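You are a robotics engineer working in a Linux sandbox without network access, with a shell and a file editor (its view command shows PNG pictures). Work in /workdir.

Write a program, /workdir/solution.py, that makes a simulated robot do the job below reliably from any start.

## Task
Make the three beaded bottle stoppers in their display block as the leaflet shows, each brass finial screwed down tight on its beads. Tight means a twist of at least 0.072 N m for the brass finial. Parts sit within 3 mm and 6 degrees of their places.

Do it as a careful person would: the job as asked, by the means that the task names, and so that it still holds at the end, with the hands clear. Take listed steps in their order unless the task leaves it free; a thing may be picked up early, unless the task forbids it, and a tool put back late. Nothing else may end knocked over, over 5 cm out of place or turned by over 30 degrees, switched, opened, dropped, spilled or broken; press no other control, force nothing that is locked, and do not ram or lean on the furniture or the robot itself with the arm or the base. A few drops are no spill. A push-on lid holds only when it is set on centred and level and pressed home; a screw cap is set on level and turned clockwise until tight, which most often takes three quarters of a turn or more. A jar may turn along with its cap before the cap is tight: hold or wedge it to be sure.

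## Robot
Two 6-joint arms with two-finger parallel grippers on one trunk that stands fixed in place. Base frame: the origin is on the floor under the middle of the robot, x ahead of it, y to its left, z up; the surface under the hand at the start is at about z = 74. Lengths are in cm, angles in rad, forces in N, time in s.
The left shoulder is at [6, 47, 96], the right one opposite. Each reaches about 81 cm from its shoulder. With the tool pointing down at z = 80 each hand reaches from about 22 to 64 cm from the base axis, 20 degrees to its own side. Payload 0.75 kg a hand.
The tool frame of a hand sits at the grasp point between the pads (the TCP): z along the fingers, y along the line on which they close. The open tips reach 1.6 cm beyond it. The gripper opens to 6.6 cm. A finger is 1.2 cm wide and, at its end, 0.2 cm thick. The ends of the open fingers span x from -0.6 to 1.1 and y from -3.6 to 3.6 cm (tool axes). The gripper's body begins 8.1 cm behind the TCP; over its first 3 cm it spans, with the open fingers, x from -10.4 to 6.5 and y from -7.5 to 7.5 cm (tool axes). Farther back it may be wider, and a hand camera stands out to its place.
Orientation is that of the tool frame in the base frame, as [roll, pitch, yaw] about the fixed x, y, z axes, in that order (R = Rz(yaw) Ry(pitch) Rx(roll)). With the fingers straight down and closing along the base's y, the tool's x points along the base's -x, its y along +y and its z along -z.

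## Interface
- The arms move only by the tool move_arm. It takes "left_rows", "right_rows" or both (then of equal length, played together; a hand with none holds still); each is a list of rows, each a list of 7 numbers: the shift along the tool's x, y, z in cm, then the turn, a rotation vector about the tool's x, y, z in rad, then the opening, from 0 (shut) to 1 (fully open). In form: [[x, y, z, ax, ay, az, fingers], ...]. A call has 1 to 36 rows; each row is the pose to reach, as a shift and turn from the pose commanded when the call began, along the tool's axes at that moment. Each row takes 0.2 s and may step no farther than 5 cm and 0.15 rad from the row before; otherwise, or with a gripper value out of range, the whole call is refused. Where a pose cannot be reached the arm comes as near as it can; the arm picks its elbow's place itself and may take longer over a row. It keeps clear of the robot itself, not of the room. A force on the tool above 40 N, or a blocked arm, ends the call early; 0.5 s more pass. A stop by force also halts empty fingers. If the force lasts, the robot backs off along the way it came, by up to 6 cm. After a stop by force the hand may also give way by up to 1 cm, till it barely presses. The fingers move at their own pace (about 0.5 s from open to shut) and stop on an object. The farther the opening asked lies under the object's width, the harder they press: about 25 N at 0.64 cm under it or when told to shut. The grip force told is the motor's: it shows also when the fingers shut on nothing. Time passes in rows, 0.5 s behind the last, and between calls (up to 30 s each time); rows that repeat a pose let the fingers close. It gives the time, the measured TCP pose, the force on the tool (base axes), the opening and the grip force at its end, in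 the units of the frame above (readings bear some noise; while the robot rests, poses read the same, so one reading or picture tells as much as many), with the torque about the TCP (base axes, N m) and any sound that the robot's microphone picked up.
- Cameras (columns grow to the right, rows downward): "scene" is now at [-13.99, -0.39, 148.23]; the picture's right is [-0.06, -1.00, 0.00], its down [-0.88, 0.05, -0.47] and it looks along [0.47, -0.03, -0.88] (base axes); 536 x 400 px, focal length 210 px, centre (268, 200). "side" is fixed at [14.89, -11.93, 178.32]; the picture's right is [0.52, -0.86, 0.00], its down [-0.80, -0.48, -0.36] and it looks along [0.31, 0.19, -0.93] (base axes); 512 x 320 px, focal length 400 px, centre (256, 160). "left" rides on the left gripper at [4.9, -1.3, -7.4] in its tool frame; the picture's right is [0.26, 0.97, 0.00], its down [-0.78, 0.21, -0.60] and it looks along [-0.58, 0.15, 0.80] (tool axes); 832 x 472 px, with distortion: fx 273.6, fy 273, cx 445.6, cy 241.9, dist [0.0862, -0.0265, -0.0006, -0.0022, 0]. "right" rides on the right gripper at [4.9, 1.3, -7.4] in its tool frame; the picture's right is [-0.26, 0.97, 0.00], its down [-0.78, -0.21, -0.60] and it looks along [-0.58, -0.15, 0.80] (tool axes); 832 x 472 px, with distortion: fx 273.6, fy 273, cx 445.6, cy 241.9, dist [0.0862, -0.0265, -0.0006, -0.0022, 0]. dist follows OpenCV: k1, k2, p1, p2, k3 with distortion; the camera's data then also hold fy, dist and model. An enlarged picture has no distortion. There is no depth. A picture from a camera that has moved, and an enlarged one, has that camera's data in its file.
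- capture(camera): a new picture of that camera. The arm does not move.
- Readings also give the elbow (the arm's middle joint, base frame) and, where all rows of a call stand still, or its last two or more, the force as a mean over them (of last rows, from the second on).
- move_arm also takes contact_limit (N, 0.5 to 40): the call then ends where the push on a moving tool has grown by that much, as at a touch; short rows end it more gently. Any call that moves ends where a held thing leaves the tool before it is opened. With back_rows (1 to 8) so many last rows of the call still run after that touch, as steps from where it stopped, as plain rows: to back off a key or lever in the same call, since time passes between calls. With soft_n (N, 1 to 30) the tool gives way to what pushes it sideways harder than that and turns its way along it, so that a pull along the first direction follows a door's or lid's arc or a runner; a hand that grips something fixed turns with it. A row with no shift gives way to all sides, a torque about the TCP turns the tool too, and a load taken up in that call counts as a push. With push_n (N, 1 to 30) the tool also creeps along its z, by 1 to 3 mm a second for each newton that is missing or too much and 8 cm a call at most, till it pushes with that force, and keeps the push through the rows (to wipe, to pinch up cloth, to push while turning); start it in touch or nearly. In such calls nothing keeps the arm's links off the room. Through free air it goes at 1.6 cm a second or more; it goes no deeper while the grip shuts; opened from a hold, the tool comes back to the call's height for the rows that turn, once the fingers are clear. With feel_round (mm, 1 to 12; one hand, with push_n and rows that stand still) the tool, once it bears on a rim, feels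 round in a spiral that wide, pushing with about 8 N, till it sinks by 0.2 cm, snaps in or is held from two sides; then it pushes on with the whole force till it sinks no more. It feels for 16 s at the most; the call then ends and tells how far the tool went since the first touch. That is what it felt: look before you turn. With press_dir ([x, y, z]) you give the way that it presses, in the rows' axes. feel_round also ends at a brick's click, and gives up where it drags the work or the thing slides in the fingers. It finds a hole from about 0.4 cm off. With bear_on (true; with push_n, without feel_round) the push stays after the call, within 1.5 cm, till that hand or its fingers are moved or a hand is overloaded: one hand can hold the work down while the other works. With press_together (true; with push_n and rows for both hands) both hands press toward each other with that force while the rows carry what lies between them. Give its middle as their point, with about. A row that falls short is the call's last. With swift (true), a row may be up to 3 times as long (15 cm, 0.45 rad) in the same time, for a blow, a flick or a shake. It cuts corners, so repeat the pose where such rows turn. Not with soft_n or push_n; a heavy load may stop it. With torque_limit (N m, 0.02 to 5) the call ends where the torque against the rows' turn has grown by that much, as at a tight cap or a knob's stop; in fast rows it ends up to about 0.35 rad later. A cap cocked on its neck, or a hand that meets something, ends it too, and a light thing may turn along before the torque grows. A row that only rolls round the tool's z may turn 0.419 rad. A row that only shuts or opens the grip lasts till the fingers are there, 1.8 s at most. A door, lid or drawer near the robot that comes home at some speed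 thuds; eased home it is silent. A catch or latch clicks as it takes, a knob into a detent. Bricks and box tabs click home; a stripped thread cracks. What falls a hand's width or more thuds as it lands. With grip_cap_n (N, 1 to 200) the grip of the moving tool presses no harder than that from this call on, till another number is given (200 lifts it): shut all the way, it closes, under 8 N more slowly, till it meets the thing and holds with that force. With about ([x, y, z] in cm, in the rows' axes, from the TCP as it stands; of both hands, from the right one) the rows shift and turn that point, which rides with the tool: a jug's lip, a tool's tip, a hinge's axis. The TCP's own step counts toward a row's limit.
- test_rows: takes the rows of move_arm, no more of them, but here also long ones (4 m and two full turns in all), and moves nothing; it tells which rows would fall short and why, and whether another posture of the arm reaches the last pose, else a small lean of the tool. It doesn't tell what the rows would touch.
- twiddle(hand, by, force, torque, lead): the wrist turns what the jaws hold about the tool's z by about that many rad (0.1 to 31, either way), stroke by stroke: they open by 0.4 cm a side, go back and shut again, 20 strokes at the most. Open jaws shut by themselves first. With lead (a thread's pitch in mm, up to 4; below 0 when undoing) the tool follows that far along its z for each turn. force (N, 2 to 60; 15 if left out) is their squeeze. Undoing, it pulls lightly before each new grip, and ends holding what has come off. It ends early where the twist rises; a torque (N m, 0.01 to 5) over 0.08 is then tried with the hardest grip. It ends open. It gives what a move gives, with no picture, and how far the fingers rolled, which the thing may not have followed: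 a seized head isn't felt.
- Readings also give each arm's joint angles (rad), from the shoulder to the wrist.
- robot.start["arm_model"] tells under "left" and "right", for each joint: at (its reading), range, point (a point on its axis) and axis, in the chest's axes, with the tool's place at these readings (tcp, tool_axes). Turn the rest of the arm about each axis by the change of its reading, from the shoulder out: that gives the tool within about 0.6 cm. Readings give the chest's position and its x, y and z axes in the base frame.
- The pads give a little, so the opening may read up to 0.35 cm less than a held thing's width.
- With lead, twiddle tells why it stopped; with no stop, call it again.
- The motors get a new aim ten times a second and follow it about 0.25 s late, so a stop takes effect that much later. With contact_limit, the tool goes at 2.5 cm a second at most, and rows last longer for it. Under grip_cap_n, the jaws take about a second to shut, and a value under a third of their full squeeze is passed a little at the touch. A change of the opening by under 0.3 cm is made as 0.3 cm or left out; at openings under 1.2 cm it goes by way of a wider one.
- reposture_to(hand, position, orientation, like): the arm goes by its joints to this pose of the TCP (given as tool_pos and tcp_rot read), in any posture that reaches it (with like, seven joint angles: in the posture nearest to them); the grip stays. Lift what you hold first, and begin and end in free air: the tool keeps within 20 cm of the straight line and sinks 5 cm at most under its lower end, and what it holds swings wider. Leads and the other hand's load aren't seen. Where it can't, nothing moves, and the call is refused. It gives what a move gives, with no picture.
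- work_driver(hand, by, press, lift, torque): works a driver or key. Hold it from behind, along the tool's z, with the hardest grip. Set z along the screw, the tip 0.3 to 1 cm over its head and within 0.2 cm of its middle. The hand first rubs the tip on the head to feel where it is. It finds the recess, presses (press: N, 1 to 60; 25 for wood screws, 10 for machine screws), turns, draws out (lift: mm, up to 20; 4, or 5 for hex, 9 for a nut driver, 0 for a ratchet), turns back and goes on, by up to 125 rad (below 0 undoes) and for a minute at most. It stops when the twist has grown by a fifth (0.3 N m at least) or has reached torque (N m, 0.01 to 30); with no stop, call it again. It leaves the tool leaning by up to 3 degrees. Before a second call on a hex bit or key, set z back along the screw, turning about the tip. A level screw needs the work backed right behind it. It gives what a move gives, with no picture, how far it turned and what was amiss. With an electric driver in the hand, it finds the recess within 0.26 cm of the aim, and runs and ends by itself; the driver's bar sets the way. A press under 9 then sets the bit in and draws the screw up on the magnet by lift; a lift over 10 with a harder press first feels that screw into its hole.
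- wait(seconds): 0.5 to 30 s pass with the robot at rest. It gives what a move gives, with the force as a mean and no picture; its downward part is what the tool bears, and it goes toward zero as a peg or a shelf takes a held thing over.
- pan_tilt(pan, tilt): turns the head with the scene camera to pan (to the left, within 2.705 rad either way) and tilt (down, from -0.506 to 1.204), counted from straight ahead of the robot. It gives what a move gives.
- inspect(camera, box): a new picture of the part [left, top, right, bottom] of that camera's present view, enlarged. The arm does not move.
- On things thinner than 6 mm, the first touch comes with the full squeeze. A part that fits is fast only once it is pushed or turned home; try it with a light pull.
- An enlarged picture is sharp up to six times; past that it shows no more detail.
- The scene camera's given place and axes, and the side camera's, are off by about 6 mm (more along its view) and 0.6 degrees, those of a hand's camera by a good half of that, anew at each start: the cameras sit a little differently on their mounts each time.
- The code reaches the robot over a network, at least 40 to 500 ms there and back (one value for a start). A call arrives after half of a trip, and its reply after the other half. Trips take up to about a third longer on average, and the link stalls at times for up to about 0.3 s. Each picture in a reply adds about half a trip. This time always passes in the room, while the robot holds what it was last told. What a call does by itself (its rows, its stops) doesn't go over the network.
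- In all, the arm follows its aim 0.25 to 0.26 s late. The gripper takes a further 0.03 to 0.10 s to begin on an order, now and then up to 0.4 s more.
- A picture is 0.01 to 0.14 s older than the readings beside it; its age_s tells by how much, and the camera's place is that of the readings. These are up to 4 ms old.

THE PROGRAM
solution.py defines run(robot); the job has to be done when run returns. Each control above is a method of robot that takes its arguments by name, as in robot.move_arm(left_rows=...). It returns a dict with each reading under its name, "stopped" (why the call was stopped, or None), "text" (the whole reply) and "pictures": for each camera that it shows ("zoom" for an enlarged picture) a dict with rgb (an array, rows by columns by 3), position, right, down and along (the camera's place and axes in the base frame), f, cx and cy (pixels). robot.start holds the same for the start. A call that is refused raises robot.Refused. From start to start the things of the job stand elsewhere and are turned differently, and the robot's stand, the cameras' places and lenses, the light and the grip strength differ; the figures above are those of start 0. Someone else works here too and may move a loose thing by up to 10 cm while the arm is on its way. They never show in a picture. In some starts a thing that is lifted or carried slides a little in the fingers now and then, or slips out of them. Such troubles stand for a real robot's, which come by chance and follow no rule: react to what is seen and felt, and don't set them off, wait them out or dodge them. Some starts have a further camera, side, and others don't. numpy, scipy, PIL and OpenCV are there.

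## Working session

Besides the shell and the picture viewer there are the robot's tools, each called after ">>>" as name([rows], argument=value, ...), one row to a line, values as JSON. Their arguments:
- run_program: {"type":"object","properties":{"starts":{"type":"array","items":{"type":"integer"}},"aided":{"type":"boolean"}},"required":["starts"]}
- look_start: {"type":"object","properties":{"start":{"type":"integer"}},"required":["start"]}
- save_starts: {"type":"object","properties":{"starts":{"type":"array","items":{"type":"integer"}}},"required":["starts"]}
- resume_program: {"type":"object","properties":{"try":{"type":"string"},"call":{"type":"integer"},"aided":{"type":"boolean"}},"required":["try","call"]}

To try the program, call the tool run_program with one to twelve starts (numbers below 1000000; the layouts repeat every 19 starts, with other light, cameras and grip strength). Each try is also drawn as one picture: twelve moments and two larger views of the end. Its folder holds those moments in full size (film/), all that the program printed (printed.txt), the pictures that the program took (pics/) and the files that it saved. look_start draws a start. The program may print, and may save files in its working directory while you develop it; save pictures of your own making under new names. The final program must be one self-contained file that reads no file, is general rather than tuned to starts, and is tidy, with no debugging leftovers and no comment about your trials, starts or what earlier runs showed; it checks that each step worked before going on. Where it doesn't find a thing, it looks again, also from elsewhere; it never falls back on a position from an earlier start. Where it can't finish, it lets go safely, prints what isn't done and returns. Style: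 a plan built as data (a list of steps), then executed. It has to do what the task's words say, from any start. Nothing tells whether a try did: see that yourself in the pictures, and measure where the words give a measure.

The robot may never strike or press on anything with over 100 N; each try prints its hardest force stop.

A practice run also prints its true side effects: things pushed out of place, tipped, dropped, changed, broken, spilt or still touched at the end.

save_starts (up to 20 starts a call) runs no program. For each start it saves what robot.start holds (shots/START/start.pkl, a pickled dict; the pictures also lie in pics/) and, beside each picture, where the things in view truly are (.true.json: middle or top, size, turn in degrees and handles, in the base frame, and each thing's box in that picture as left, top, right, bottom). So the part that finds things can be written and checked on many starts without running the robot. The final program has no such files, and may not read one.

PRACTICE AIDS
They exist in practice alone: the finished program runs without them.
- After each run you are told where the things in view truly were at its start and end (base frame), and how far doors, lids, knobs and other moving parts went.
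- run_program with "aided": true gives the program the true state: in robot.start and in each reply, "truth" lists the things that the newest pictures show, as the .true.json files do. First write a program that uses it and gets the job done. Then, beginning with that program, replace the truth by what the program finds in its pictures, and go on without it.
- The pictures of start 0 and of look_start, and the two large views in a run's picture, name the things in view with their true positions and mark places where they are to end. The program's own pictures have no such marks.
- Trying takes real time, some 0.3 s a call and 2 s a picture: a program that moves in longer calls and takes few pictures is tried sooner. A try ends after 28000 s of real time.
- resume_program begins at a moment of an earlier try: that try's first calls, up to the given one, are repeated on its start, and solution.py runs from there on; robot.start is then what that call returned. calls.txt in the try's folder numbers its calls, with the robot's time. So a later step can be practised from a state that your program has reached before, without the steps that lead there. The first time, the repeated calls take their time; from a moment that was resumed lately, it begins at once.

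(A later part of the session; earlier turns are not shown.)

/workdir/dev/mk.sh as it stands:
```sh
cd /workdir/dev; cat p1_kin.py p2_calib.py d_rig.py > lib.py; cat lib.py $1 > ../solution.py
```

```bash
cd /workdir/src; wc -l *.py mk.sh | tail -60; cat mk.sh; cat spy.py
```

```text
   272 a_base.py
   117 b_calib.py
   153 c_shapes.py
     8 ck.py
   145 d_fit.py
    66 dv.py
   212 e_room.py
     5 ed.py
     2 env.py
   142 f_cell.py
   215 g_sight.py
   169 h_planner.py
   498 i_skills.py
   111 j_plan.py
    36 mock.py
    88 spy.py
    13 t1.py
    21 t10.py
    23 t11.py
    12 t12.py
    15 t13.py
     7 t14.py
    27 t15.py
    18 t16.py
     7 t17.py
     4 t18.py
    11 t19.py
    24 t2.py
     9 t20.py
     7 t21.py
    11 t22.py
    10 t23.py
    21 t24.py
    11 t25.py
     8 t26.py
     9 t27.py
    15 t28.py
    18 t29.py
    30 t3.py
    10 t30.py
    15 t31.py
    14 t32.py
    25 t33.py
     5 t4.py
    14 t5.py
    38 t6.py
    19 t7.py
    17 t8.py
    17 t9.py
    17 t_kin.py
    38 x1.py
     1 x2.py
    20 x3.py
    35 x4.py
    51 x5.py
     2 x6.py
     1 mk.sh
  2909 total
cd /workdir/src; cat a_base.py b_calib.py c_shapes.py d_fit.py e_room.py f_cell.py $(ls g_*.py h_*.py i_*.py j_*.py 2>/dev/null) "$@" > ../solution.py


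# ================= development wrapper
import pickle as _pk, time as _tm, traceback as _tb, os as _os, builtins as _bi
np.set_printoptions(precision=2, suppress=True, linewidth=200, legacy='1.25')
_LOG = open('log.txt', 'a', buffering=1)
def note(*a):
    _bi.print('%4d %6.1f' % (SPY.n, SPY.last['clock']), *a, file=_LOG)
def show(way): return ' '.join('%s%s(%d,%d)%s'%(r.arm.hand[0].upper() if i%2==0 else '>','' if i%2==0 or r.final else '@%.0f,%.0f'%tuple(r.part.p[:2]),round(np.degrees(heading_of(r.tool.R[:,1])-np.pi/2)+540)%360-180,round(np.degrees(r.lean)),'snug'*r.snug) for i,r in enumerate(way))
def shot(view, things, text, screens=()):
    img = view.rgb.copy()
    try:
        for u in outline(things, view, view.screens + list(screens), 300)[1]:
            cv2.circle(img, (int(round(u[0] * 16)), int(round(u[1] * 16))), 14, (255, 0, 0), -1, cv2.LINE_AA, 4)
    except Exception as e: text += str(e)
    cv2.putText(img, f'{view.call} {text}', (4, 18), 0, .6, (255, 255, 0), 1, cv2.LINE_AA)
    _os.makedirs('shots', exist_ok=True); cv2.imwrite('shots/%04d.jpg' % view.call, img[..., ::-1])
def check(tag, arm, part, hole, *a):
    T = SPY.last.get('truth') or []; out = ''
    if T:
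        p = JOB.cell.block.place(HOLES[hole]); mine = part.pose.p if part.pose is not None else (arm.pose @ arm.load[1]).p
        def near(name, at): return min([t for t in T if name in t['name']], key=lambda t: norm(np.array(t['centre']) - at), default=None)
        t, s = near(part.shape.name, mine), near('stem', p + 2 * UP)
        if t: out += ' | true %s yaw %s tilt %s' % (t['centre'], t['yaw'], t['tilt'])
        if s and s is not t: out += ' stem %s yaw %s tilt %s' % (s['centre'], s['yaw'], s['tilt'])
    note('  ', tag, *a, out)
class Spy:
    def __init__(s, robot, n=0):
        s.robot, s.start, s.Refused, s.log, s.events, s.n, s.last = robot, robot.start, robot.Refused, [], [], n, robot.start
        s.offset = n; s.log.append(('start', {}, s.strip(robot.start)))
    def strip(s, r):
        r = dict(r); r['pictures'] = {c: {k: v for k, v in p.items() if k != 'rgb'} for c, p in r.get('pictures', {}).items()}
        return r
    def __getattr__(s, name):
        if name.startswith('__'): raise AttributeError(name)
        def f(**k):
            r = getattr(s.robot, name)(**k); s.n += 1
            s.log.append((name, k, s.strip(r))); s.last = {**s.last, **r}
            if r.get('stopped'): note('   !! stopped: %s' % r['stopped'])
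            x = [l for l in r['text'].split('\n') if any(w in l for w in ('sound', 'hear', 'thud', 'crack', 'click', 'short'))]
            if x: note('   !!', x)
            return r
        return f
    def save(s):
        _pk.dump(dict(log=s.log, events=s.events, offset=s.offset), open('spy.pkl', 'wb'))
_look = Arm.look
def look(self, points=None):
    v = _look(self, points); v.call = SPY.n
    SPY.events.append(('view', SPY.n, self.hand, v.joints, self.kinematics.errors.copy(), self.opening, TAG[0]))
    return v
Arm.look = look
TAG = ['survey']
def _names(): return {id(v): k for k, v in globals().items() if isinstance(v, Shape) or (isinstance(v, type) and v.__module__ == Pose.__module__)}
class _P(_pk.Pickler):
    def persistent_id(s, o):
        if isinstance(o, Spy): return 'SPY'
        if isinstance(o, Shape) and o in FINGERS: return 'FINGERS[%d]' % FINGERS.index(o)
        return s.names.get(id(o))
class _U(_pk.Unpickler):
    def persistent_load(s, k): return eval(k, globals())
def checkpoint(state, name):
    _os.makedirs('ck', exist_ok=True)
    with open('ck/%s.pkl' % name, 'wb') as f:
        p = _P(f); p.names = _names(); p.dump((SPY.n, state))
RESUME, STOP, EXPERIMENT = None, None, None
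def run(robot):
    global SPY, JOB
    SPY = robot = Spy(robot); t0 = _tm.process_time()
    try:
        if RESUME:
            SPY.n, (job, plan, first, undone) = _U(open(RESUME, 'rb')).load(); JOB = job; SPY.offset = SPY.n
            if EXPERIMENT: return EXPERIMENT(job)
        else:
            JOB = job = Job(robot)
            if not job.do(Step("look_round"), attempts=3): return print('no survey')
            plan, first, undone = make_plan(job.cell.parts, job.design), 0, []
            note('design', [[str(p) for p in h] for h in job.design], 'block', job.cell.block.p)
            for p in job.cell.parts: note('  ', p, None if p.pose is None else (p.pose.p, p.pose.axis))
        for k in range(first, STOP or len(plan)):
            step = plan[k]; TAG[0] = str(step); note('==== STEP', k, step, 'cpu %.0f' % (_tm.process_time() - t0)); checkpoint((job, plan, k, undone), '%02d' % k)
            given_up = step.hole is not None and any(other.hole == step.hole for other in undone)
            if given_up or not job.do(step): undone.append(step)
        note('==== END'); checkpoint((job, plan, k + 1, undone), '%02d' % (k + 1))
        for step in undone: print(f"Not done: {step}.")
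    except BaseException:
        note(_tb.format_exc()); print(_tb.format_exc()[-600:])
    finally:
        SPY.save()
```

```bash
cd /workdir/src; cat i_skills.py
```

```text
# ------------------------------------------------------------ looking around

# Places of the left hand (x, y, z, heading, lean), mirrored for the right one.
SURVEY = [(30, 36, 92, -15, -20), (32, 42, 96, -5, -25), (42, 54, 92, 20, -25), (48, 50, 94, 45, -25),
          (49, 48, 95, 30, 15), (44, 49, 97, -50, -25), (57, 28, 96, -95, 15), (53, 17, 96, -100, 15),
          (38, 26, 96, -75, 10), (46, 20, 92, -60, 40), (40, 10, 94, -50, 30), (42, 4, 97, -45, 20),
          (36, 0, 95, -20, 60), (44, 14, 99, -30, 50), (44, 26, 100, -15, 25), (28, 22, 90, 10, 25),
          (34, 12, 102, 25, 5), (30, 4, 92, -10, 15), (26, 10, 96, -55, -10), (32, 18, 98, -20, 0)]


class Scout:
    """Finds the things with the hands' cameras, and again when they are not where they were."""

    def __init__(self, cell):
        self.cell = cell

    def stations(self, vary):
        """The survey's places as arms and joint angles, a little varied if so asked."""
        found = []
        for arm, place in itertools.product(self.cell.arms, SURVEY):
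            with suppress(Trouble):
                found.append((arm, self.cell.station(arm, *(place + vary * np.random.uniform(-1, 1, 5) * [2, 3, 2, 10, 5]))))
        return found

    def tour(self, stations):
        """Pictures from those of the stations that are clear."""
        cell, views = self.cell, []
        for arm, goal in stations:
            if cell.obstacles(arm, parked=True).gaps(arm.balls(goal, FULL_OPEN)).min() > 1.5:
                with suppress(Trouble):
                    cell.travel(arm, goal, FULL_OPEN)
                    views.append(arm.look())
        if len(views) < 2:
            raise Trouble("the arms can't get about to look")
        return views

    def survey(self, vary):
        """Calibrate the arms and find everything. Gives the leaflet's beads for each hole."""
        cell, views = self.cell, self.tour(self.stations(vary))
        points, _ = calibrate(views, {arm.hand: arm.kinematics for arm in cell.arms})
        for arm in cell.arms:
            arm.target = arm.joints
        block = find_block(views)
        board = find_board(views, block.p[2] + BLOCK.bottom)
        table = Pose(board.p + BOARD.bottom * UP)
        cell.leaflet = find_leaflet(views, points, block, table.p[2])
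        cell.block, cell.board, cell.table, cell.fixtures = block, board, table, []
        find_parts(cell, views)
        cell.fixtures = [(REST, part.pose) for part in cell.parts if part.shape is STEM and part.pose is not None]
        return read_leaflet(views, cell.leaflet, cell.parts)

    def search(self, part):
        """Look for a part near the place where it was last seen, and then everywhere."""
        def distance(station):
            camera = station[0].camera_at(station[1])
            return norm(camera.p - part.last_seen) * (1.5 - unit(part.last_seen - camera.p) @ camera.axis)

        if part.last_seen is not None:
            stations = self.stations(False)
            limit = sorted(map(distance, stations))[6]
            find_parts(self.cell, self.tour([station for station in stations if distance(station) < limit]))
        if part.pose is None:
            self.recount()
        if part.pose is None:
            raise Trouble(f"the {part} is nowhere to be seen")

    def recount(self):
        """Find the block, with what stands in it, and all loose parts anew."""
        cell, views = self.cell, self.tour(self.stations(True))
        block = find_block(views)
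        for part in cell.parts:
            if part.hole is None:
                part.lose()
            else:
                part.pose = block @ cell.block.inverse() @ part.pose
        cell.block = block
        find_parts(cell, views)

    def examine(self, arm, part):
        """Take a close look at a loose part. If it turns out to be another of its colour, the two are swapped."""
        cell, place, span = self.cell, part.pose.p, part.shape.radius + 0.8
        view = arm.look(part.pose.place(corners_of((-2.2, 2.2), (-2.2, 2.2), (-span, span))))
        looker, ground = Looker([view], place, span, cell.screens([part])), cell.ground(place)
        fits = []
        for other in cell.parts:
            if other is part and part.shape is STEM:
                fits.append((*recognise(looker, STEM, [part.pose], 0.4, 1), part))
            elif other is part or (other.colour == part.colour and other.shape is not part.shape and other.hole is None):
                guesses = [other.shape.standing(place, axes, ground) for axes in other.shape.attitudes]
                score, pose = recognise(looker, other.shape, guesses, 0.3, 4)
                fits.append((score - 0.12 * (other is not part), pose, other))
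        score, pose, seen = max(fits, key=lambda fit: fit[0])
        note("examine", part, [(round(f[0], 2), str(f[2])) for f in fits], pose.p, pose.p - place, pose.axis)  #DEV
        shot(view, [(seen.shape, pose)], f"{part} {score:.2f}", cell.screens([part]))  #DEV
        if score < 0.3:
            part.lose()
            raise Trouble(f"the {part} is not where it was")
        part.pose, seen.pose = seen.pose, pose
        if seen is not part:
            raise Trouble(f"that is the {seen} and not the {part}")

    def look_at(self, arms, hole, top):
        """Pictures of what stands in a hole, up to that point."""
        ends = np.array([self.cell.block.place(HOLES[hole]), top])
        return [arm.look((ends[:, None] + corners_of(*[(-1.8, 1.8)] * 3)).reshape(-1, 3)) for arm in arms]

    def compare(self, views, hole, shape, guess, modes):
        """Fit a part in the pictures, after laying each of them onto what stands in the hole already.

        Gives the fit of that base in the first picture, and the part's.
        """
        cell, stack = self.cell, [part for part in self.cell.stack(hole) if part.shape.seat < shape.seat]
        foot, mouth = cell.block.place(HOLES[hole]), cell.mouth(hole, shape)
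        screens = [thing for thing in cell.screens(cell.stack(hole)) if stack or thing[0] is not BLOCK] + views[0].screens
        if stack:
            base = [(COLLAR, stack[0].pose), (ROD, stack[0].pose)] + [(part.shape, part.pose) for part in stack[1:]]
            pivot, play, radius = stack[0].pose.place(STEM.bottom * UP), spread([0.02, 0.02, 0.1], 0.2), 4.5
        else:
            base, pivot, play, radius = [(BLOCK, cell.block)], foot, spread([0, 0, 0.005], 0.2), 8
        fits = [Looker([view], (foot + mouth) / 2, radius, screens + [(shape, guess)]).fit(base, pivot, play) for view in views]
        if max(fit.score for fit in fits) < 0.25:
            raise Astray(f"the {base[0][0].name} is not where it was")
        marks = [fit.motion.place(mouth) for fit in fits]
        note("   base", [(round(fit.score, 2), mark - mouth) for fit, mark in zip(fits, marks)])  #DEV
        for view, mark in zip(views, marks):
            view.pose = view.pose.shifted(marks[0] - mark)
        placed = [(body, fits[0].motion @ pose) for body, pose in base]
        fit = Looker(views, guess.p, shape.radius + 0.8, screens + placed).fit([(shape, guess)], guess.p, modes)
        note("   part", round(fit.score, 2), guess.gap_to(fit.motion @ guess) * np.repeat([57.3, 1], 3))  #DEV
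        for view, base_fit in zip(views, fits): shot(view, placed + [(shape, fit.motion @ guess)], f"{base_fit.score:.2f} {fit.score:.2f}", screens)  #DEV
        return fits[0], fit

    def sees_seated(self, arms, part, hole, attitudes, least_score):
        """Whether the part rests on its seat in one of these attitudes. If not, it counts as lost."""
        shape, place = part.shape, self.cell.seat(part.shape, hole) + 0.35 * (part.shape is FINIAL) * UP
        views, sightings = self.look_at(arms, hole, place + shape.top * UP), []
        part.lose()
        for guess in (Pose(place, axes) for axes in attitudes):
            base, fit = self.compare(views, hole, shape, guess, spread([0.02, 0.02, 0.15], [0.15, 0.15, 0.25]))
            sightings.append((fit.score, base.motion.inverse() @ fit.motion @ guess))
        score, pose = max(sightings, key=lambda sighting: sighting[0])
        if score > least_score and abs(pose.p[2] - place[2]) < 0.45:
            part.pose, part.hole = Pose(np.r_[place[:2], pose.p[2]] if shape is FINIAL else place, about(2, heading_of(pose.R[:, 0]))), hole
            check("confirm", arms[0], part, hole, round(score, 2), pose.p - place)  #DEV
        else: note("not seated", part, score, pose.p - place)  #DEV
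        return part.hole is not None

    def has_fallen_home(self, part, hole):
        """Whether a part that was lost over its hole has come to rest on its seat."""
        if part.last_seen is None or norm((part.last_seen - self.cell.seat(part.shape, hole))[:2]) > 2.5:
            return False
        for arm in self.cell.arms:
            self.cell.park(arm)
        return self.sees_seated(self.cell.arms, part, hole, leaning(0, 22, 90 if part.shape in (CUBE, STEM) else 1), 0.4)

    def read_turn(self, views, hole):
        """How far collar and cube have turned clockwise since they were last seen, less any sixths of a turn."""
        stem, cube = self.cell.stack(hole)[:2]
        lookers = [Looker([view], stem.pose.p, 3.0, self.cell.screens([stem, cube])) for view in views]

        def fitted(looker, turn, things, play):
            motion = moved(stem.pose.p, np.r_[-turn * UP, 0, 0, 0])
            fit = looker.fit([(shape, motion @ pose) for shape, pose in things], stem.pose.p, spread([0, 0, play], 0.15))
            return fit.score, turn - heading_of(fit.motion.R[:, 0])

        collar = [(COLLAR, stem.pose)]
        score, turn = max(fitted(lookers[0], turn * DEG, collar, 0.12) for turn in (0, 15, 30, 45))
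        turn = wrap(turn - 18 * DEG, 60 * DEG) + 18 * DEG
        scores = [sum(fitted(looker, turn + extra * DEG, collar + [(CUBE, cube.pose)], 0)[0] for looker in lookers)
                  for extra in (0, 60, 120)]
        note("   turn", round(score, 2), round(turn / DEG), np.array(scores))  #DEV
        for part in (stem, cube):
            part.pose = Pose(part.pose.p, about(2, -turn - np.argmax(scores) * 60 * DEG) @ part.pose.R)
        return turn


# ------------------------------------------------------------------ handling

class Fitter:
    """Picks parts up, lays them down, and puts them into the holes and onto the rods."""

    def __init__(self, cell, scout):
        self.cell, self.scout, self.held, self.widths = cell, scout, None, {}

    def plan(self, part, hole, whim, begun=()):
        way = Planner(self.cell, part, hole, whim).best(begun)[1]
        if way is None:
            raise Trouble(f"there is no way to move the {part}")
        note("way", part, show(way))  #DEV
        return way

    def carry(self, part, hole, whim):
        """Bring a part to its seat in a hole or, without one, to a free spot."""
        for _ in range(5):
            put = self.pick(part, hole, whim)
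            if put.final and hole is not None:
                return self.insert(part, hole, put)
            self.lay_down(part, put)
            if put.final:
                return None
        raise Trouble(f"the {part} won't lie as it should")

    def pick(self, part, hole, whim):
        """Go to the part, look at it and lift it. Gives the reach with which to put it."""
        way = self.plan(part, hole, whim)
        for _ in range(3):
            self.cell.travel(way[0].arm, way[0].joints[1], way[0].opening(part.shape))
            self.scout.examine(way[0].arm, part)
            way = self.plan(part, hole, whim)
            if way[0].is_near():
                break
        else:
            raise Trouble(f"no grip on the {part} holds up to a closer look")
        pick, arm = way[0], way[0].arm
        arm.width = pick.opening(part.shape)
        arm.line(pick.tool.shifted(-2.5 * pick.tool.axis), pick.tool)
        arm.settle(pick.tool)
        arm.grip(0)
        note("gripped", part, arm.opening, arm.pose.local(part.pose.p), pick.grip.p)  #DEV
        part.lose()
        self.held, arm.load = (part, pick), (part.shape, pick.grip)
        self.check_grip(arm, part)
        arm.line(pick.tool.raised(pick.lift))
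        self.check_grip(arm, part)
        self.widths[part.shape] = arm.opening
        return way[1]

    def check_grip(self, arm, part):
        if not 0.72 * part.shape.width < arm.opening < part.shape.width + 0.3:
            raise Trouble(f"the {part} is not in the {arm.hand} hand")

    def let_go(self, arm, part, pose, opening):
        arm.grip(opening)
        part.pose, self.held, arm.load = pose, None, None
        tool = arm.kinematics.tool(arm.target)
        arm.line(tool.shifted(-STAND_OFF * tool.axis))

    def lay_down(self, part, put):
        arm = put.arm
        self.cell.travel(arm, put.joints[2])
        arm.line(put.tool.raised(0.6))
        arm.line(put.tool, pace=0.3, free=False)
        self.check_grip(arm, part)
        self.let_go(arm, part, self.cell.laid(part.shape, put.part), put.opening(part.shape))

    def empty_hand(self):
        """Lay down what is still held after a trouble, or note where it was lost."""
        if self.held is None:
            return
        (part, pick), arm = self.held, self.held[1].arm
        place = (arm.pose @ arm.load[1]).p
        if arm.opening < 0.8:
            part.last_seen, self.held, arm.load = place, None, None
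            return
        over_block = self.cell.ground(place) > self.cell.board.p[2] + 1
        clear = self.cell.mouth(1, part.shape)[2] + HOVER - part.shape.bottom if over_block else self.cell.board.p[2] + LIFT
        arm.line(arm.pose.raised(max(clear - place[2], 0)))
        self.lay_down(part, self.plan(part, None, 0.3, [pick])[1])

    def holding_at(self, arm, point):
        """The tool pose that holds its part upright, with the part's bottom at that point."""
        shape, grip = arm.load
        axes = (arm.pose @ grip).R
        return Pose(point - shape.bottom * UP, swing(axes[:, 2], UP) @ axes) @ grip.inverse()

    def sight(self, arm, part, hole):
        """See how the part lies in the hand. Gives the place of the hole's mouth or of the rod's tip."""
        shape, held = part.shape, arm.pose @ arm.load[1]
        views = self.scout.look_at([arm, self.cell.other(arm)], hole, held.place(shape.top * UP))
        base, fit = self.scout.compare(views, hole, shape, held, spread([0.03, 0.08, 0.03], [0.25, 0.15, 0.25], arm.pose.R))
        if fit.score < 0.25:
            raise Trouble(f"the {part} does not lie in the hand as it should")
        arm.load = shape, arm.pose.inverse() @ fit.motion @ held
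        return base.motion.place(self.cell.mouth(hole, shape))

    def line_up(self, arm, part, hole):
        """Hover until the pictures show the part upright over its mouth, which is given."""
        for _ in range(4):
            mouth = self.sight(arm, part, hole)
            goal = self.holding_at(arm, mouth + HOVER * UP)
            gap = arm.pose.gap_to(goal)
            if norm(gap[:3]) < 0.12 and norm(gap[3:5]) < 0.9:
                return mouth
            arm.line(goal)
        raise Trouble(f"the {part} won't come into line")

    def insert(self, part, hole, put):
        """Lower the part into the hole or onto the rod. Where it stands up on the rim, lift it and aim again."""
        cell, arm, shape = self.cell, put.arm, part.shape
        by_corners = shape is STEM and arm.opening < 2.72
        arm.load = shape, put.grip @ Pose(np.zeros(3), about(2, by_corners * np.pi / 6))
        cell.travel(arm, put.joints[2])
        for attempt in range(5):
            self.check_grip(arm, part)
            mouth = self.line_up(arm, part, hole) + 0.12 * (attempt > 1) * level(2.1 * attempt)
            above = self.holding_at(arm, mouth + 0.35 * UP)
            arm.line(above, pace=0.5)
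            arm.settle(above, arm.load[1].place(shape.bottom * UP))
            check("above", arm, part, hole, arm.pose.gap_to(above)[3:])  #DEV
            if self.start_thread(arm, part, hole, mouth) if shape is FINIAL else self.slide_on(arm, part, hole, mouth):
                axes = rested(shape, arm.pose @ arm.load[1], 0.5).R
                self.let_go(arm, part, Pose(cell.seat(shape, hole), axes), put.opening(shape))
                if not self.scout.sees_seated([arm, cell.other(arm)], part, hole, [axes], 0.25):
                    raise Trouble(f"the {part} is not on its seat")
                return
            arm.line(self.holding_at(arm, mouth + HOVER * UP))
        raise Trouble(f"the {part} won't go down")

    def lower(self, arm, point, pace):
        """Whether the held part's bottom got down to that point."""
        goal = self.holding_at(arm, point)
        arm.line(goal, pace=pace, free=False)
        note("   lowered", arm.pose.p - goal.p, arm.reading("force"))  #DEV
        return arm.pose.p[2] < goal.p[2] + 0.4

    def slide_on(self, arm, part, hole, mouth):
        shape = part.shape
        depth = (self.cell.mouth(hole, shape) - self.cell.seat(shape, hole))[2] - shape.bottom - release_of(shape)
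        return self.lower(arm, mouth - 0.9 * UP, 0.4) and self.lower(arm, mouth - depth * UP, 0.8)

    def start_thread(self, arm, part, hole, mouth):
        """Set the finial on the rod and, if it sits there truly, give it a first turn."""
        self.lower(arm, mouth - 0.4 * UP, 0.25)
        tip = self.sight(arm, part, hole)
        held = arm.pose @ arm.load[1]
        miss = held.place(FINIAL.bottom * UP) - tip
        check("set on", arm, part, hole, miss)  #DEV
        if norm(miss[:2]) > 0.2:
            return False
        swing_of = Swing(self.cell, arm, arm.kinematics.tool(arm.target), held.p, hole)
        swing_of.go(swing_of.last, Wedge())
        check("turned", arm, part, hole, swing_of.last / DEG)  #DEV
        return True



# ------------------------------------------------------------------ screwing

TURN = 2 * np.pi
PIVOT_DEPTH = 9.0
STROKES = np.array([30, 37.5, 45, 82.5, 90, 97.5, 105]) * DEG


@dataclass
class Wedge:
    """How the hand jams a stem in its hole: it tilts it along the line of the jaws and pushes along the fingers.

    The allowance is how much farther a finial that is down on its beads may be turned with this wedge.
    """
    tilt: float = 0.0
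    push: float = 0.0
    allowance: float = 3.5 * TURN


# Whenever the stem turns along with the finial, the next wedge takes over. The last three hold it against
# twice the twist that counts as tight.
WEDGES = [Wedge(0, 0.15), Wedge(5 * DEG, 0.3), Wedge(6.5 * DEG, 0.5, 3 * TURN), Wedge(7.5 * DEG, 0.6, 150 * DEG),
          Wedge(8.5 * DEG, 0.6, 90 * DEG), Wedge(9 * DEG, 0.7, 45 * DEG)]


class Swing:
    """A leaning hand that goes round the upright axis of a stopper, from the first angle clockwise to the last."""

    STEP = 7.5 * DEG

    def __init__(self, cell, arm, tool, centre, hole, wedge=Wedge()):
        self.arm, self.tool, self.centre, self.angle = arm, tool, centre, 0.0
        obstacles = cell.obstacles(arm, cell.stack(hole), parked=True)
        self.first, self.last = (way * min(self.limit(obstacles, way, one) for one in (Wedge(), wedge)) for way in (1, -1))

    def pose(self, angle, wedge=Wedge()):
        tilt = wedge.tilt * self.arm.side * np.cross(UP, self.tool.R[:, 1])
        jam = moved(self.centre - PIVOT_DEPTH * UP, np.r_[tilt, wedge.push * self.tool.axis])
        return moved(self.centre, np.r_[angle * UP, 0, 0, 0]) @ jam @ self.tool

    def limit(self, obstacles, way, wedge):
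        """How far the hand can go that way."""
        kinematics, last, reached = self.arm.kinematics, None, 0.0
        for angle in np.arange(11) * self.STEP:
            pose = self.pose(way * angle, wedge)
            q = kinematics.solve(pose, EASY_JOINTS if last is None else last)
            if (q is None or kinematics.spare(pose) < 0.8 or (last is not None and abs(q - last).max() > 0.5)
                    or room_for(obstacles, self.arm, q, FINIAL.width + JAW_PLAY) < 0.5):
                break
            last, reached = q, angle
        return reached

    def go(self, angle, wedge=None):
        """Swing to that angle, either in free air or with the finial in the jaws and a wedge on the way."""
        angles = np.linspace(self.angle, angle, int(abs(angle - self.angle) / self.STEP + 0.99) + 1)
        if wedge is None:
            poses = [self.pose(on) for on in angles[len(angles) > 1:]]
        else:
            poses = [self.pose(on, wedge) for on in np.r_[self.angle, angles, angle]] + [self.pose(angle)]
        self.angle = angle
        self.arm.follow(self.arm.trace(poses), wedge is None)


class Turner:
    """Screws a finial down in strokes, since the arms can't reach it from straight above."""

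    def __init__(self, cell, scout, widths):
        self.cell, self.scout, self.widths, self.swing, self.hole = cell, scout, widths, None, None

    def come_to(self, hole):
        """Bring the open hand with the widest swing to the finial."""
        cell, pose, swings = self.cell, self.cell.stack(hole)[-1].pose, []
        for arm, lean, aside in itertools.product(cell.arms, np.array([30, 40, 50]) * DEG, (0, -30 * DEG, 30 * DEG)):
            tool = hand_at(FINIAL, pose, aim(heading_of(pose.p - arm.kinematics.shoulder) + aside, lean))
            swing = Swing(cell, arm, tool, pose.p, hole, WEDGES[-1])
            swings.append((min(swing.first - swing.last, STROKES[-1]) * (2 - lean) - 0.1 * abs(aside), swing))
        swing = max(swings, key=lambda found: found[0])[1]
        note("swings", [(s.arm.hand[0], round(s.first / DEG), round(s.last / DEG)) for _, s in swings if s.first - s.last], swing.arm.hand, swing.tool.axis)  #DEV
        if swing.first - swing.last < STROKES[0]:
            raise Trouble("no hand can turn the finial")
        self.swing, self.hole, tool = swing, hole, swing.tool
        cell.travel(swing.arm, swing.arm.solve(tool.shifted(-STAND_OFF * tool.axis), EASY_JOINTS), FINIAL.width + JAW_PLAY)
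        self.watch([swing.arm, cell.other(swing.arm)])
        swing.go(0.0)

    def watch(self, arms):
        """Aim the swing at the finial. Gives the gap under it, and how far the stem has turned along."""
        swing, hole, finial = self.swing, self.hole, self.cell.stack(self.hole)[-1]
        views = self.scout.look_at(arms, hole, finial.pose.p)
        followed = self.scout.read_turn(views, hole)
        base, fit = self.scout.compare(views, hole, FINIAL, finial.pose, spread(0, [0.15, 0.15, 0.25]))
        if fit.score < 0.25:
            finial.lose()
            raise Trouble("the finial is not on its rod")
        seen, seat = fit.motion.place(finial.pose.p), self.cell.seat(FINIAL, hole)
        gap = (base.motion.inverse().place(seen) - seat)[2]
        finial.pose = Pose(seat).raised(np.clip(gap, 0, release_of(FINIAL)))
        swing.tool, swing.centre = swing.tool.shifted(seen - swing.centre), seen
        check("watch", swing.arm, finial, hole, "gap %.2f followed %.0f" % (gap, followed / DEG), seen - seat)  #DEV
        return gap, followed

    def take_hold(self):
        """Shut the jaws on the finial's knurl. The opening tells if they are on the barrel below or on the dome."""
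        swing, arm = self.swing, self.swing.arm
        for _ in range(4):
            arm.settle(swing.pose(swing.angle))
            arm.grip(0)
            excess = arm.opening - self.widths[FINIAL]
            note("   hold", arm.opening, round(excess, 2))  #DEV
            if abs(excess) < 0.1:
                return
            arm.grip(FINIAL.width + JAW_PLAY)
            swing.tool = swing.tool.raised(0.15 * np.sign(excess))
        raise Trouble("the jaws find no hold on the finial")

    def stroke(self, angle, wedge):
        """Turn the finial clockwise by that angle, swing back with open jaws, and watch what came of it."""
        swing = self.swing
        start = (swing.first + swing.last + angle) / 2
        if abs(start - swing.angle) > 0.01:
            swing.go(start)
            self.watch([swing.arm])
        self.take_hold()
        swing.go(start - angle, wedge)
        swing.arm.grip(FINIAL.width + JAW_PLAY)
        swing.go(start)
        return self.watch([swing.arm])

    def screw_down(self):
        """Turn the finial until it is down on the beads and the hardest wedge no longer holds the stem."""
        strokes = STROKES[STROKES < self.swing.first - self.swing.last + 0.01]
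        stage, left, gap = 0, WEDGES[0].allowance, release_of(FINIAL)
        for _ in range(int(12 * TURN / strokes[-1]) + 12):
            angle = strokes[-1] if stage < 2 or gap > 0.2 else strokes[:3][-1]
            gap, followed = self.stroke(angle, WEDGES[stage])
            left -= (angle - followed) * (gap < 0.17)
            stage += followed > 13 * DEG
            note("  stroke", round(angle / DEG), "stage", stage, "left", round(left / DEG))  #DEV
            if stage == len(WEDGES) or left <= 0:
                break
            left = min(left, WEDGES[stage].allowance)
        if gap > 0.25 or (stage < len(WEDGES) and left > 0):
            raise Trouble("the finial does not come down on the beads")

    def face_front(self):
        """Turn the whole stopper until it shows the faces that the leaflet shows."""
        swing, (stem, cube) = self.swing, self.cell.stack(self.hole)[:2]
        for _ in range(6):
            self.watch([swing.arm, self.cell.other(swing.arm)])
            collar_turn, cube_turn = (heading_of(self.cell.block.R.T @ part.pose.R[:, 0]) for part in (stem, cube))
            angles = (cube_turn + 3 * DEG) % (TURN / 4) - 3 * DEG + np.array([0, TURN / 4])
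            angle = min(angles, key=lambda turn: abs(wrap(collar_turn - turn - TURN / 12, TURN / 6)) + 0.05 * turn)
            note("  front", round(collar_turn / DEG), round(cube_turn / DEG), round(angle / DEG))  #DEV
            if angle < 4 * DEG:
                return
            self.stroke(min(angle, swing.first - swing.last), Wedge())

    def leave(self):
        self.swing.go(0.0)
        tool = self.swing.tool
        self.swing.arm.line(tool.shifted(-STAND_OFF * tool.axis))
```

```bash
cd /workdir/src; cat j_plan.py; cat f_cell.py
```

```text
# ------------------------------------------------------------------ the plan

HOLE_NAMES = ("left", "middle", "right")
BEADS = {CUBE: ("teal", "purple", "pink"), ROUND: ("white", "yellow", "blue"), BARREL: ("pink", "teal", "white")}


@dataclass
class Step:
    """An action of the job, with the hole that it serves and the parts that it may use."""
    action: str
    hole: int = None
    parts: tuple = ()

    def __str__(self):
        words = [self.action.replace("_", " ")] + [f"the {part}" for part in self.parts[:1]]
        return " ".join(words + ([] if self.hole is None else [f"({HOLE_NAMES[self.hole]} stopper)"]))


def make_plan(parts, design):
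    """The middle stopper comes first, as the outer ones would stand in its way."""
    stems, finials = ([part for part in parts if part.shape is shape] for shape in (STEM, FINIAL))
    plan = [Step("make_room")]
    for hole in (1, 0, 2):
        plan.append(Step("put_on", hole, tuple(stems)))
        plan += [Step("put_on", hole, (bead,)) for bead in design[hole]]
        plan += [Step("put_on", hole, tuple(finials)), Step("screw_down", hole, tuple(finials))]
    return plan + [Step("stand_clear")]


class Job:
    """The actions of the plan, and what to do when one of them goes wrong."""

    def __init__(self, robot):
        parts = [Part(shape, colour) for shape, colours in BEADS.items() for colour in colours]
        parts += [Part(shape, colour) for shape, colour in 3 * [(STEM, "steel"), (FINIAL, "brass")]]
        self.cell = Cell(robot, parts)
        self.scout = Scout(self.cell)
        self.fitter = Fitter(self.cell, self.scout)
        self.turner = Turner(self.cell, self.scout, self.fitter.widths)
        self.design = None

    def do(self, step, attempts=6):
        """Whether the step got done."""
        for attempt in range(attempts):
            try:
                getattr(self, step.action)(step, attempt)
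                return True
            except Trouble as trouble:
                print(f"{step}: {trouble}")
                note("TROUBLE", step, trouble)  #DEV
                self.recover(trouble)
        return False

    def recover(self, trouble):
        """Get the hands empty and clear of the work."""
        for action in (self.fitter.empty_hand, self.cell.draw_back) + isinstance(trouble, Astray) * (self.scout.recount,):
            with suppress(Trouble):
                action()

    def look_round(self, step, attempt):
        for arm in self.cell.arms:
            arm.reposture(arm.joints)
        self.design = self.scout.survey(attempt > 0)

    def make_room(self, step, attempt):
        """Move the parts to free spots that the stoppers would cut off."""
        stoppers = [(shape, Pose(self.cell.seat(shape, hole))) for shape in (STEM, CUBE, ROUND, BARREL, FINIAL) for hole in range(3)]
        for part in self.cell.parts:
            if part.pose is None:
                self.scout.search(part)
            if not Planner(self.cell, part, None, extra=stoppers).can_pick():
                self.fitter.carry(part, None, 0.3 * attempt)

    def put_on(self, step, attempt):
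        """Put on whichever of the step's parts is easiest to bring there."""
        loose = [part for part in step.parts if part.hole is None]
        if any(self.scout.has_fallen_home(part, step.hole) for part in loose if part.pose is None):
            return
        if all(part.pose is None for part in loose):
            self.scout.search(loose[0])
        loose = [part for part in loose if part.pose is not None]
        part = min(loose, key=lambda part: len(loose) > 1 and Planner(self.cell, part, step.hole).best()[0])
        self.fitter.carry(part, step.hole, 0.3 * attempt)

    def screw_down(self, step, attempt):
        if self.cell.stack(step.hole)[-1].shape is not FINIAL:
            self.put_on(step, attempt)
        self.turner.come_to(step.hole)
        self.turner.screw_down()
        self.turner.face_front()
        self.turner.leave()

    def stand_clear(self, step, attempt):
        for arm in self.cell.arms:
            self.cell.park(arm)


def run(robot):
    job = Job(robot)
    if not job.do(Step("look_round"), attempts=3):
        print("Not done: no stopper is made, as the things could not be found.")
        return
    undone = []
    for step in make_plan(job.cell.parts, job.design):
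        given_up = step.hole is not None and any(other.hole == step.hole for other in undone)
        if given_up or not job.do(step):
            undone.append(step)
    for step in undone:
        print(f"Not done: {step}.")


# ---------------------------------------------------------------- work place

TRAVEL_GAP = 2.0
PARKING = (30, 44, 104, -52, 30)
EASY_JOINTS = np.array([0, 0, 1.4, 0, 1.5, 0])
TRUNK = Shape("trunk", [Body(corners_of((-20, 10), (-20, 20), (0, 160)), 999)])
UNEXPLORED = Shape("unexplored", [Body(corners_of((0, 99), (-99, 99), (0, 83)), 999)])


@dataclass(eq=False)
class Part:
    shape: Shape
    colour: str
    pose: Pose = None
    hole: int = None
    last_seen: np.ndarray = None

    def __str__(self):
        return f"{self.colour} {self.shape.name}"

    def lose(self):
        if self.pose is not None:
            self.last_seen, self.pose, self.hole = self.pose.p, None, None


class Cell:
    """Both arms and what is known of the table, with the ways between its things."""

    def __init__(self, robot, parts):
        readings = {key: value for key, value in robot.start.items() if key != "pictures"}
        self.arms = [Arm(robot, hand, readings) for hand in HANDS]
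        self.parts, self.block, self.board, self.leaflet = parts, None, None, None
        self.fixtures = [(UNEXPLORED, Pose(np.zeros(3)))]
        self.table = Pose(np.array([60, 0, TABLE_HEIGHT]))

    def other(self, arm):
        return self.arms[arm is self.arms[0]]

    def ground(self, places):
        """Height of the surface at these places."""
        height = self.table.p[2]
        for shape, pose in ((BOARD, self.board), (BLOCK, self.block)):
            offsets = (np.asarray(places)[..., :2] - pose.p[:2]) @ pose.R[:2, :2]
            height = np.where(np.all(abs(offsets) < shape.bodies[0].half[:2] + 0.3, axis=-1), pose.p[2], height)
        return height

    def things(self, without=()):
        known = [(TABLE, self.table), (BOARD, self.board), (BLOCK, self.block), (LEAFLET, self.leaflet)]
        known += [(part.shape, part.pose) for part in self.parts if part not in without]
        return [(shape, pose) for shape, pose in known if pose is not None] + self.fixtures

    def screens(self, without=()):
        """The things that can hide a part from a camera."""
        return [(shape, pose) for shape, pose in self.things(without) if shape not in (TABLE, BOARD, LEAFLET, REST)]

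    def seat(self, shape, hole):
        return self.block.place(HOLES[hole] + shape.seat * UP)

    def stack(self, hole):
        """The parts in a hole, from the bottom up."""
        return sorted((part for part in self.parts if part.hole == hole), key=lambda part: part.shape.seat)

    def mouth(self, hole, shape):
        """Where a part meets its hole or its rod."""
        return self.block.place(HOLES[hole] + (shape is not STEM) * (STEM.seat + STEM.top) * UP)

    def laid(self, shape, pose):
        """How a part comes to rest that is let go just over the board."""
        return shape.standing(pose.p, rested(shape, pose, 0.45).R, self.board.p[2])

    def obstacles(self, arm, without=(), parked=False, extra=()):
        """All that this arm must keep off, with the other arm where it is or where it parks."""
        other = self.other(arm)
        balls = other.balls(self.station(other, *PARKING) if parked else other.target, FULL_OPEN)
        return Obstacles(self.things(without) + [(TRUNK, Pose(np.zeros(3))), *extra], balls[4::2])

    def station(self, arm, x, y, z, heading, lean):
        """Joint angles for a place that is given for the left hand, in cm and degrees."""
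        pose = Pose(np.array([x, arm.side * y, z], float), aim(arm.side * heading * DEG, lean * DEG))
        return arm.solve(pose, EASY_JOINTS)

    def route(self, arm, goal, opening):
        """The shortest of some sweeps to the goal that stay clear, directly or over higher places.

        Near an end that is in a tight place the gap may be small, but it should grow with the distance.
        """
        obstacles, kinematics = self.obstacles(arm), arm.kinematics

        def gap(q):
            return obstacles.gaps(arm.balls(q, opening, arm.load)).min()

        def exits(q):
            tool = kinematics.tool(q)
            shifts = [4 * UP, 8 * UP, 14 * UP, -2.5 * tool.axis, 5 * UP - 2.5 * tool.axis]
            ways = [kinematics.solve(tool.shifted(shift), q) for shift in shifts]
            ways += [q - [0, angle, 0, 0, 0, 0] for angle in (0.12, 0.25, 0.45)]
            return [q] + [way for way in ways if way is not None and abs(way - q).max() < 1]

        def clear(i, j, growth):
            if (i, j, growth) not in known:
                path = np.array([stops[i]] + arm.sweep(stops[i], stops[j]))
                known[i, j, growth] = all(
                    gap(q) >= min(TRAVEL_GAP, *(free - 0.1 + growth * norm(kinematics.tool(q).p - place) for place, free in ends))
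                    for q in np.r_[path[1:], (path[1:] + path[:-1]) / 2])
            return known[i, j, growth]

        ends, known = [(kinematics.tool(q).p, gap(q)) for q in (arm.target, goal)], {}
        outs, ins = exits(arm.target), exits(goal)
        stops = outs + ins + [self.station(arm, *PARKING)]
        ways = [list(dict.fromkeys([0, i, *home, j, len(outs)])) for home in ([], [len(stops) - 1])
                for i in range(len(outs)) for j in range(len(outs), len(outs) + len(ins))]
        ways = sorted(([*zip(way, way[1:])] for way in ways), key=lambda legs: sum(norm(stops[i] - stops[j]) + 0.1 for i, j in legs))
        for growth, legs in itertools.product((0.15, 0.05, 0.0), ways):
            if all(clear(i, j, growth) for i, j in legs):
                return [q for i, j in legs for q in arm.sweep(stops[i], stops[j])]
        raise Trouble(f"no clear way for the {arm.hand} arm")

    def travel(self, arm, goal, width=None):
        """Go to the goal once the other arm is parked. The jaws take the given width on the way."""
        self.park(self.other(arm))
        self.go(arm, goal, arm.width if width is None else width)

    def go(self, arm, goal, width):
        path = self.route(arm, goal, max(arm.opening, width))
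        arm.width = width
        arm.follow(path)
        if abs(arm.joints - goal).max() > 0.5:
            arm.reposture(goal)

    def park(self, arm):
        home = self.station(arm, *PARKING)
        if abs(arm.target - home).max() > 0.15:
            self.go(arm, home, FULL_OPEN)

    def draw_back(self):
        """Open the hands that are at work and draw them back along their fingers."""
        for arm in self.arms:
            if self.obstacles(arm).gaps(arm.balls(arm.joints, arm.opening)).min() < 1.0:
                arm.grip(max(arm.opening + 0.8, arm.width))
                arm.line(arm.pose.shifted(-3.0 * arm.pose.axis))
```

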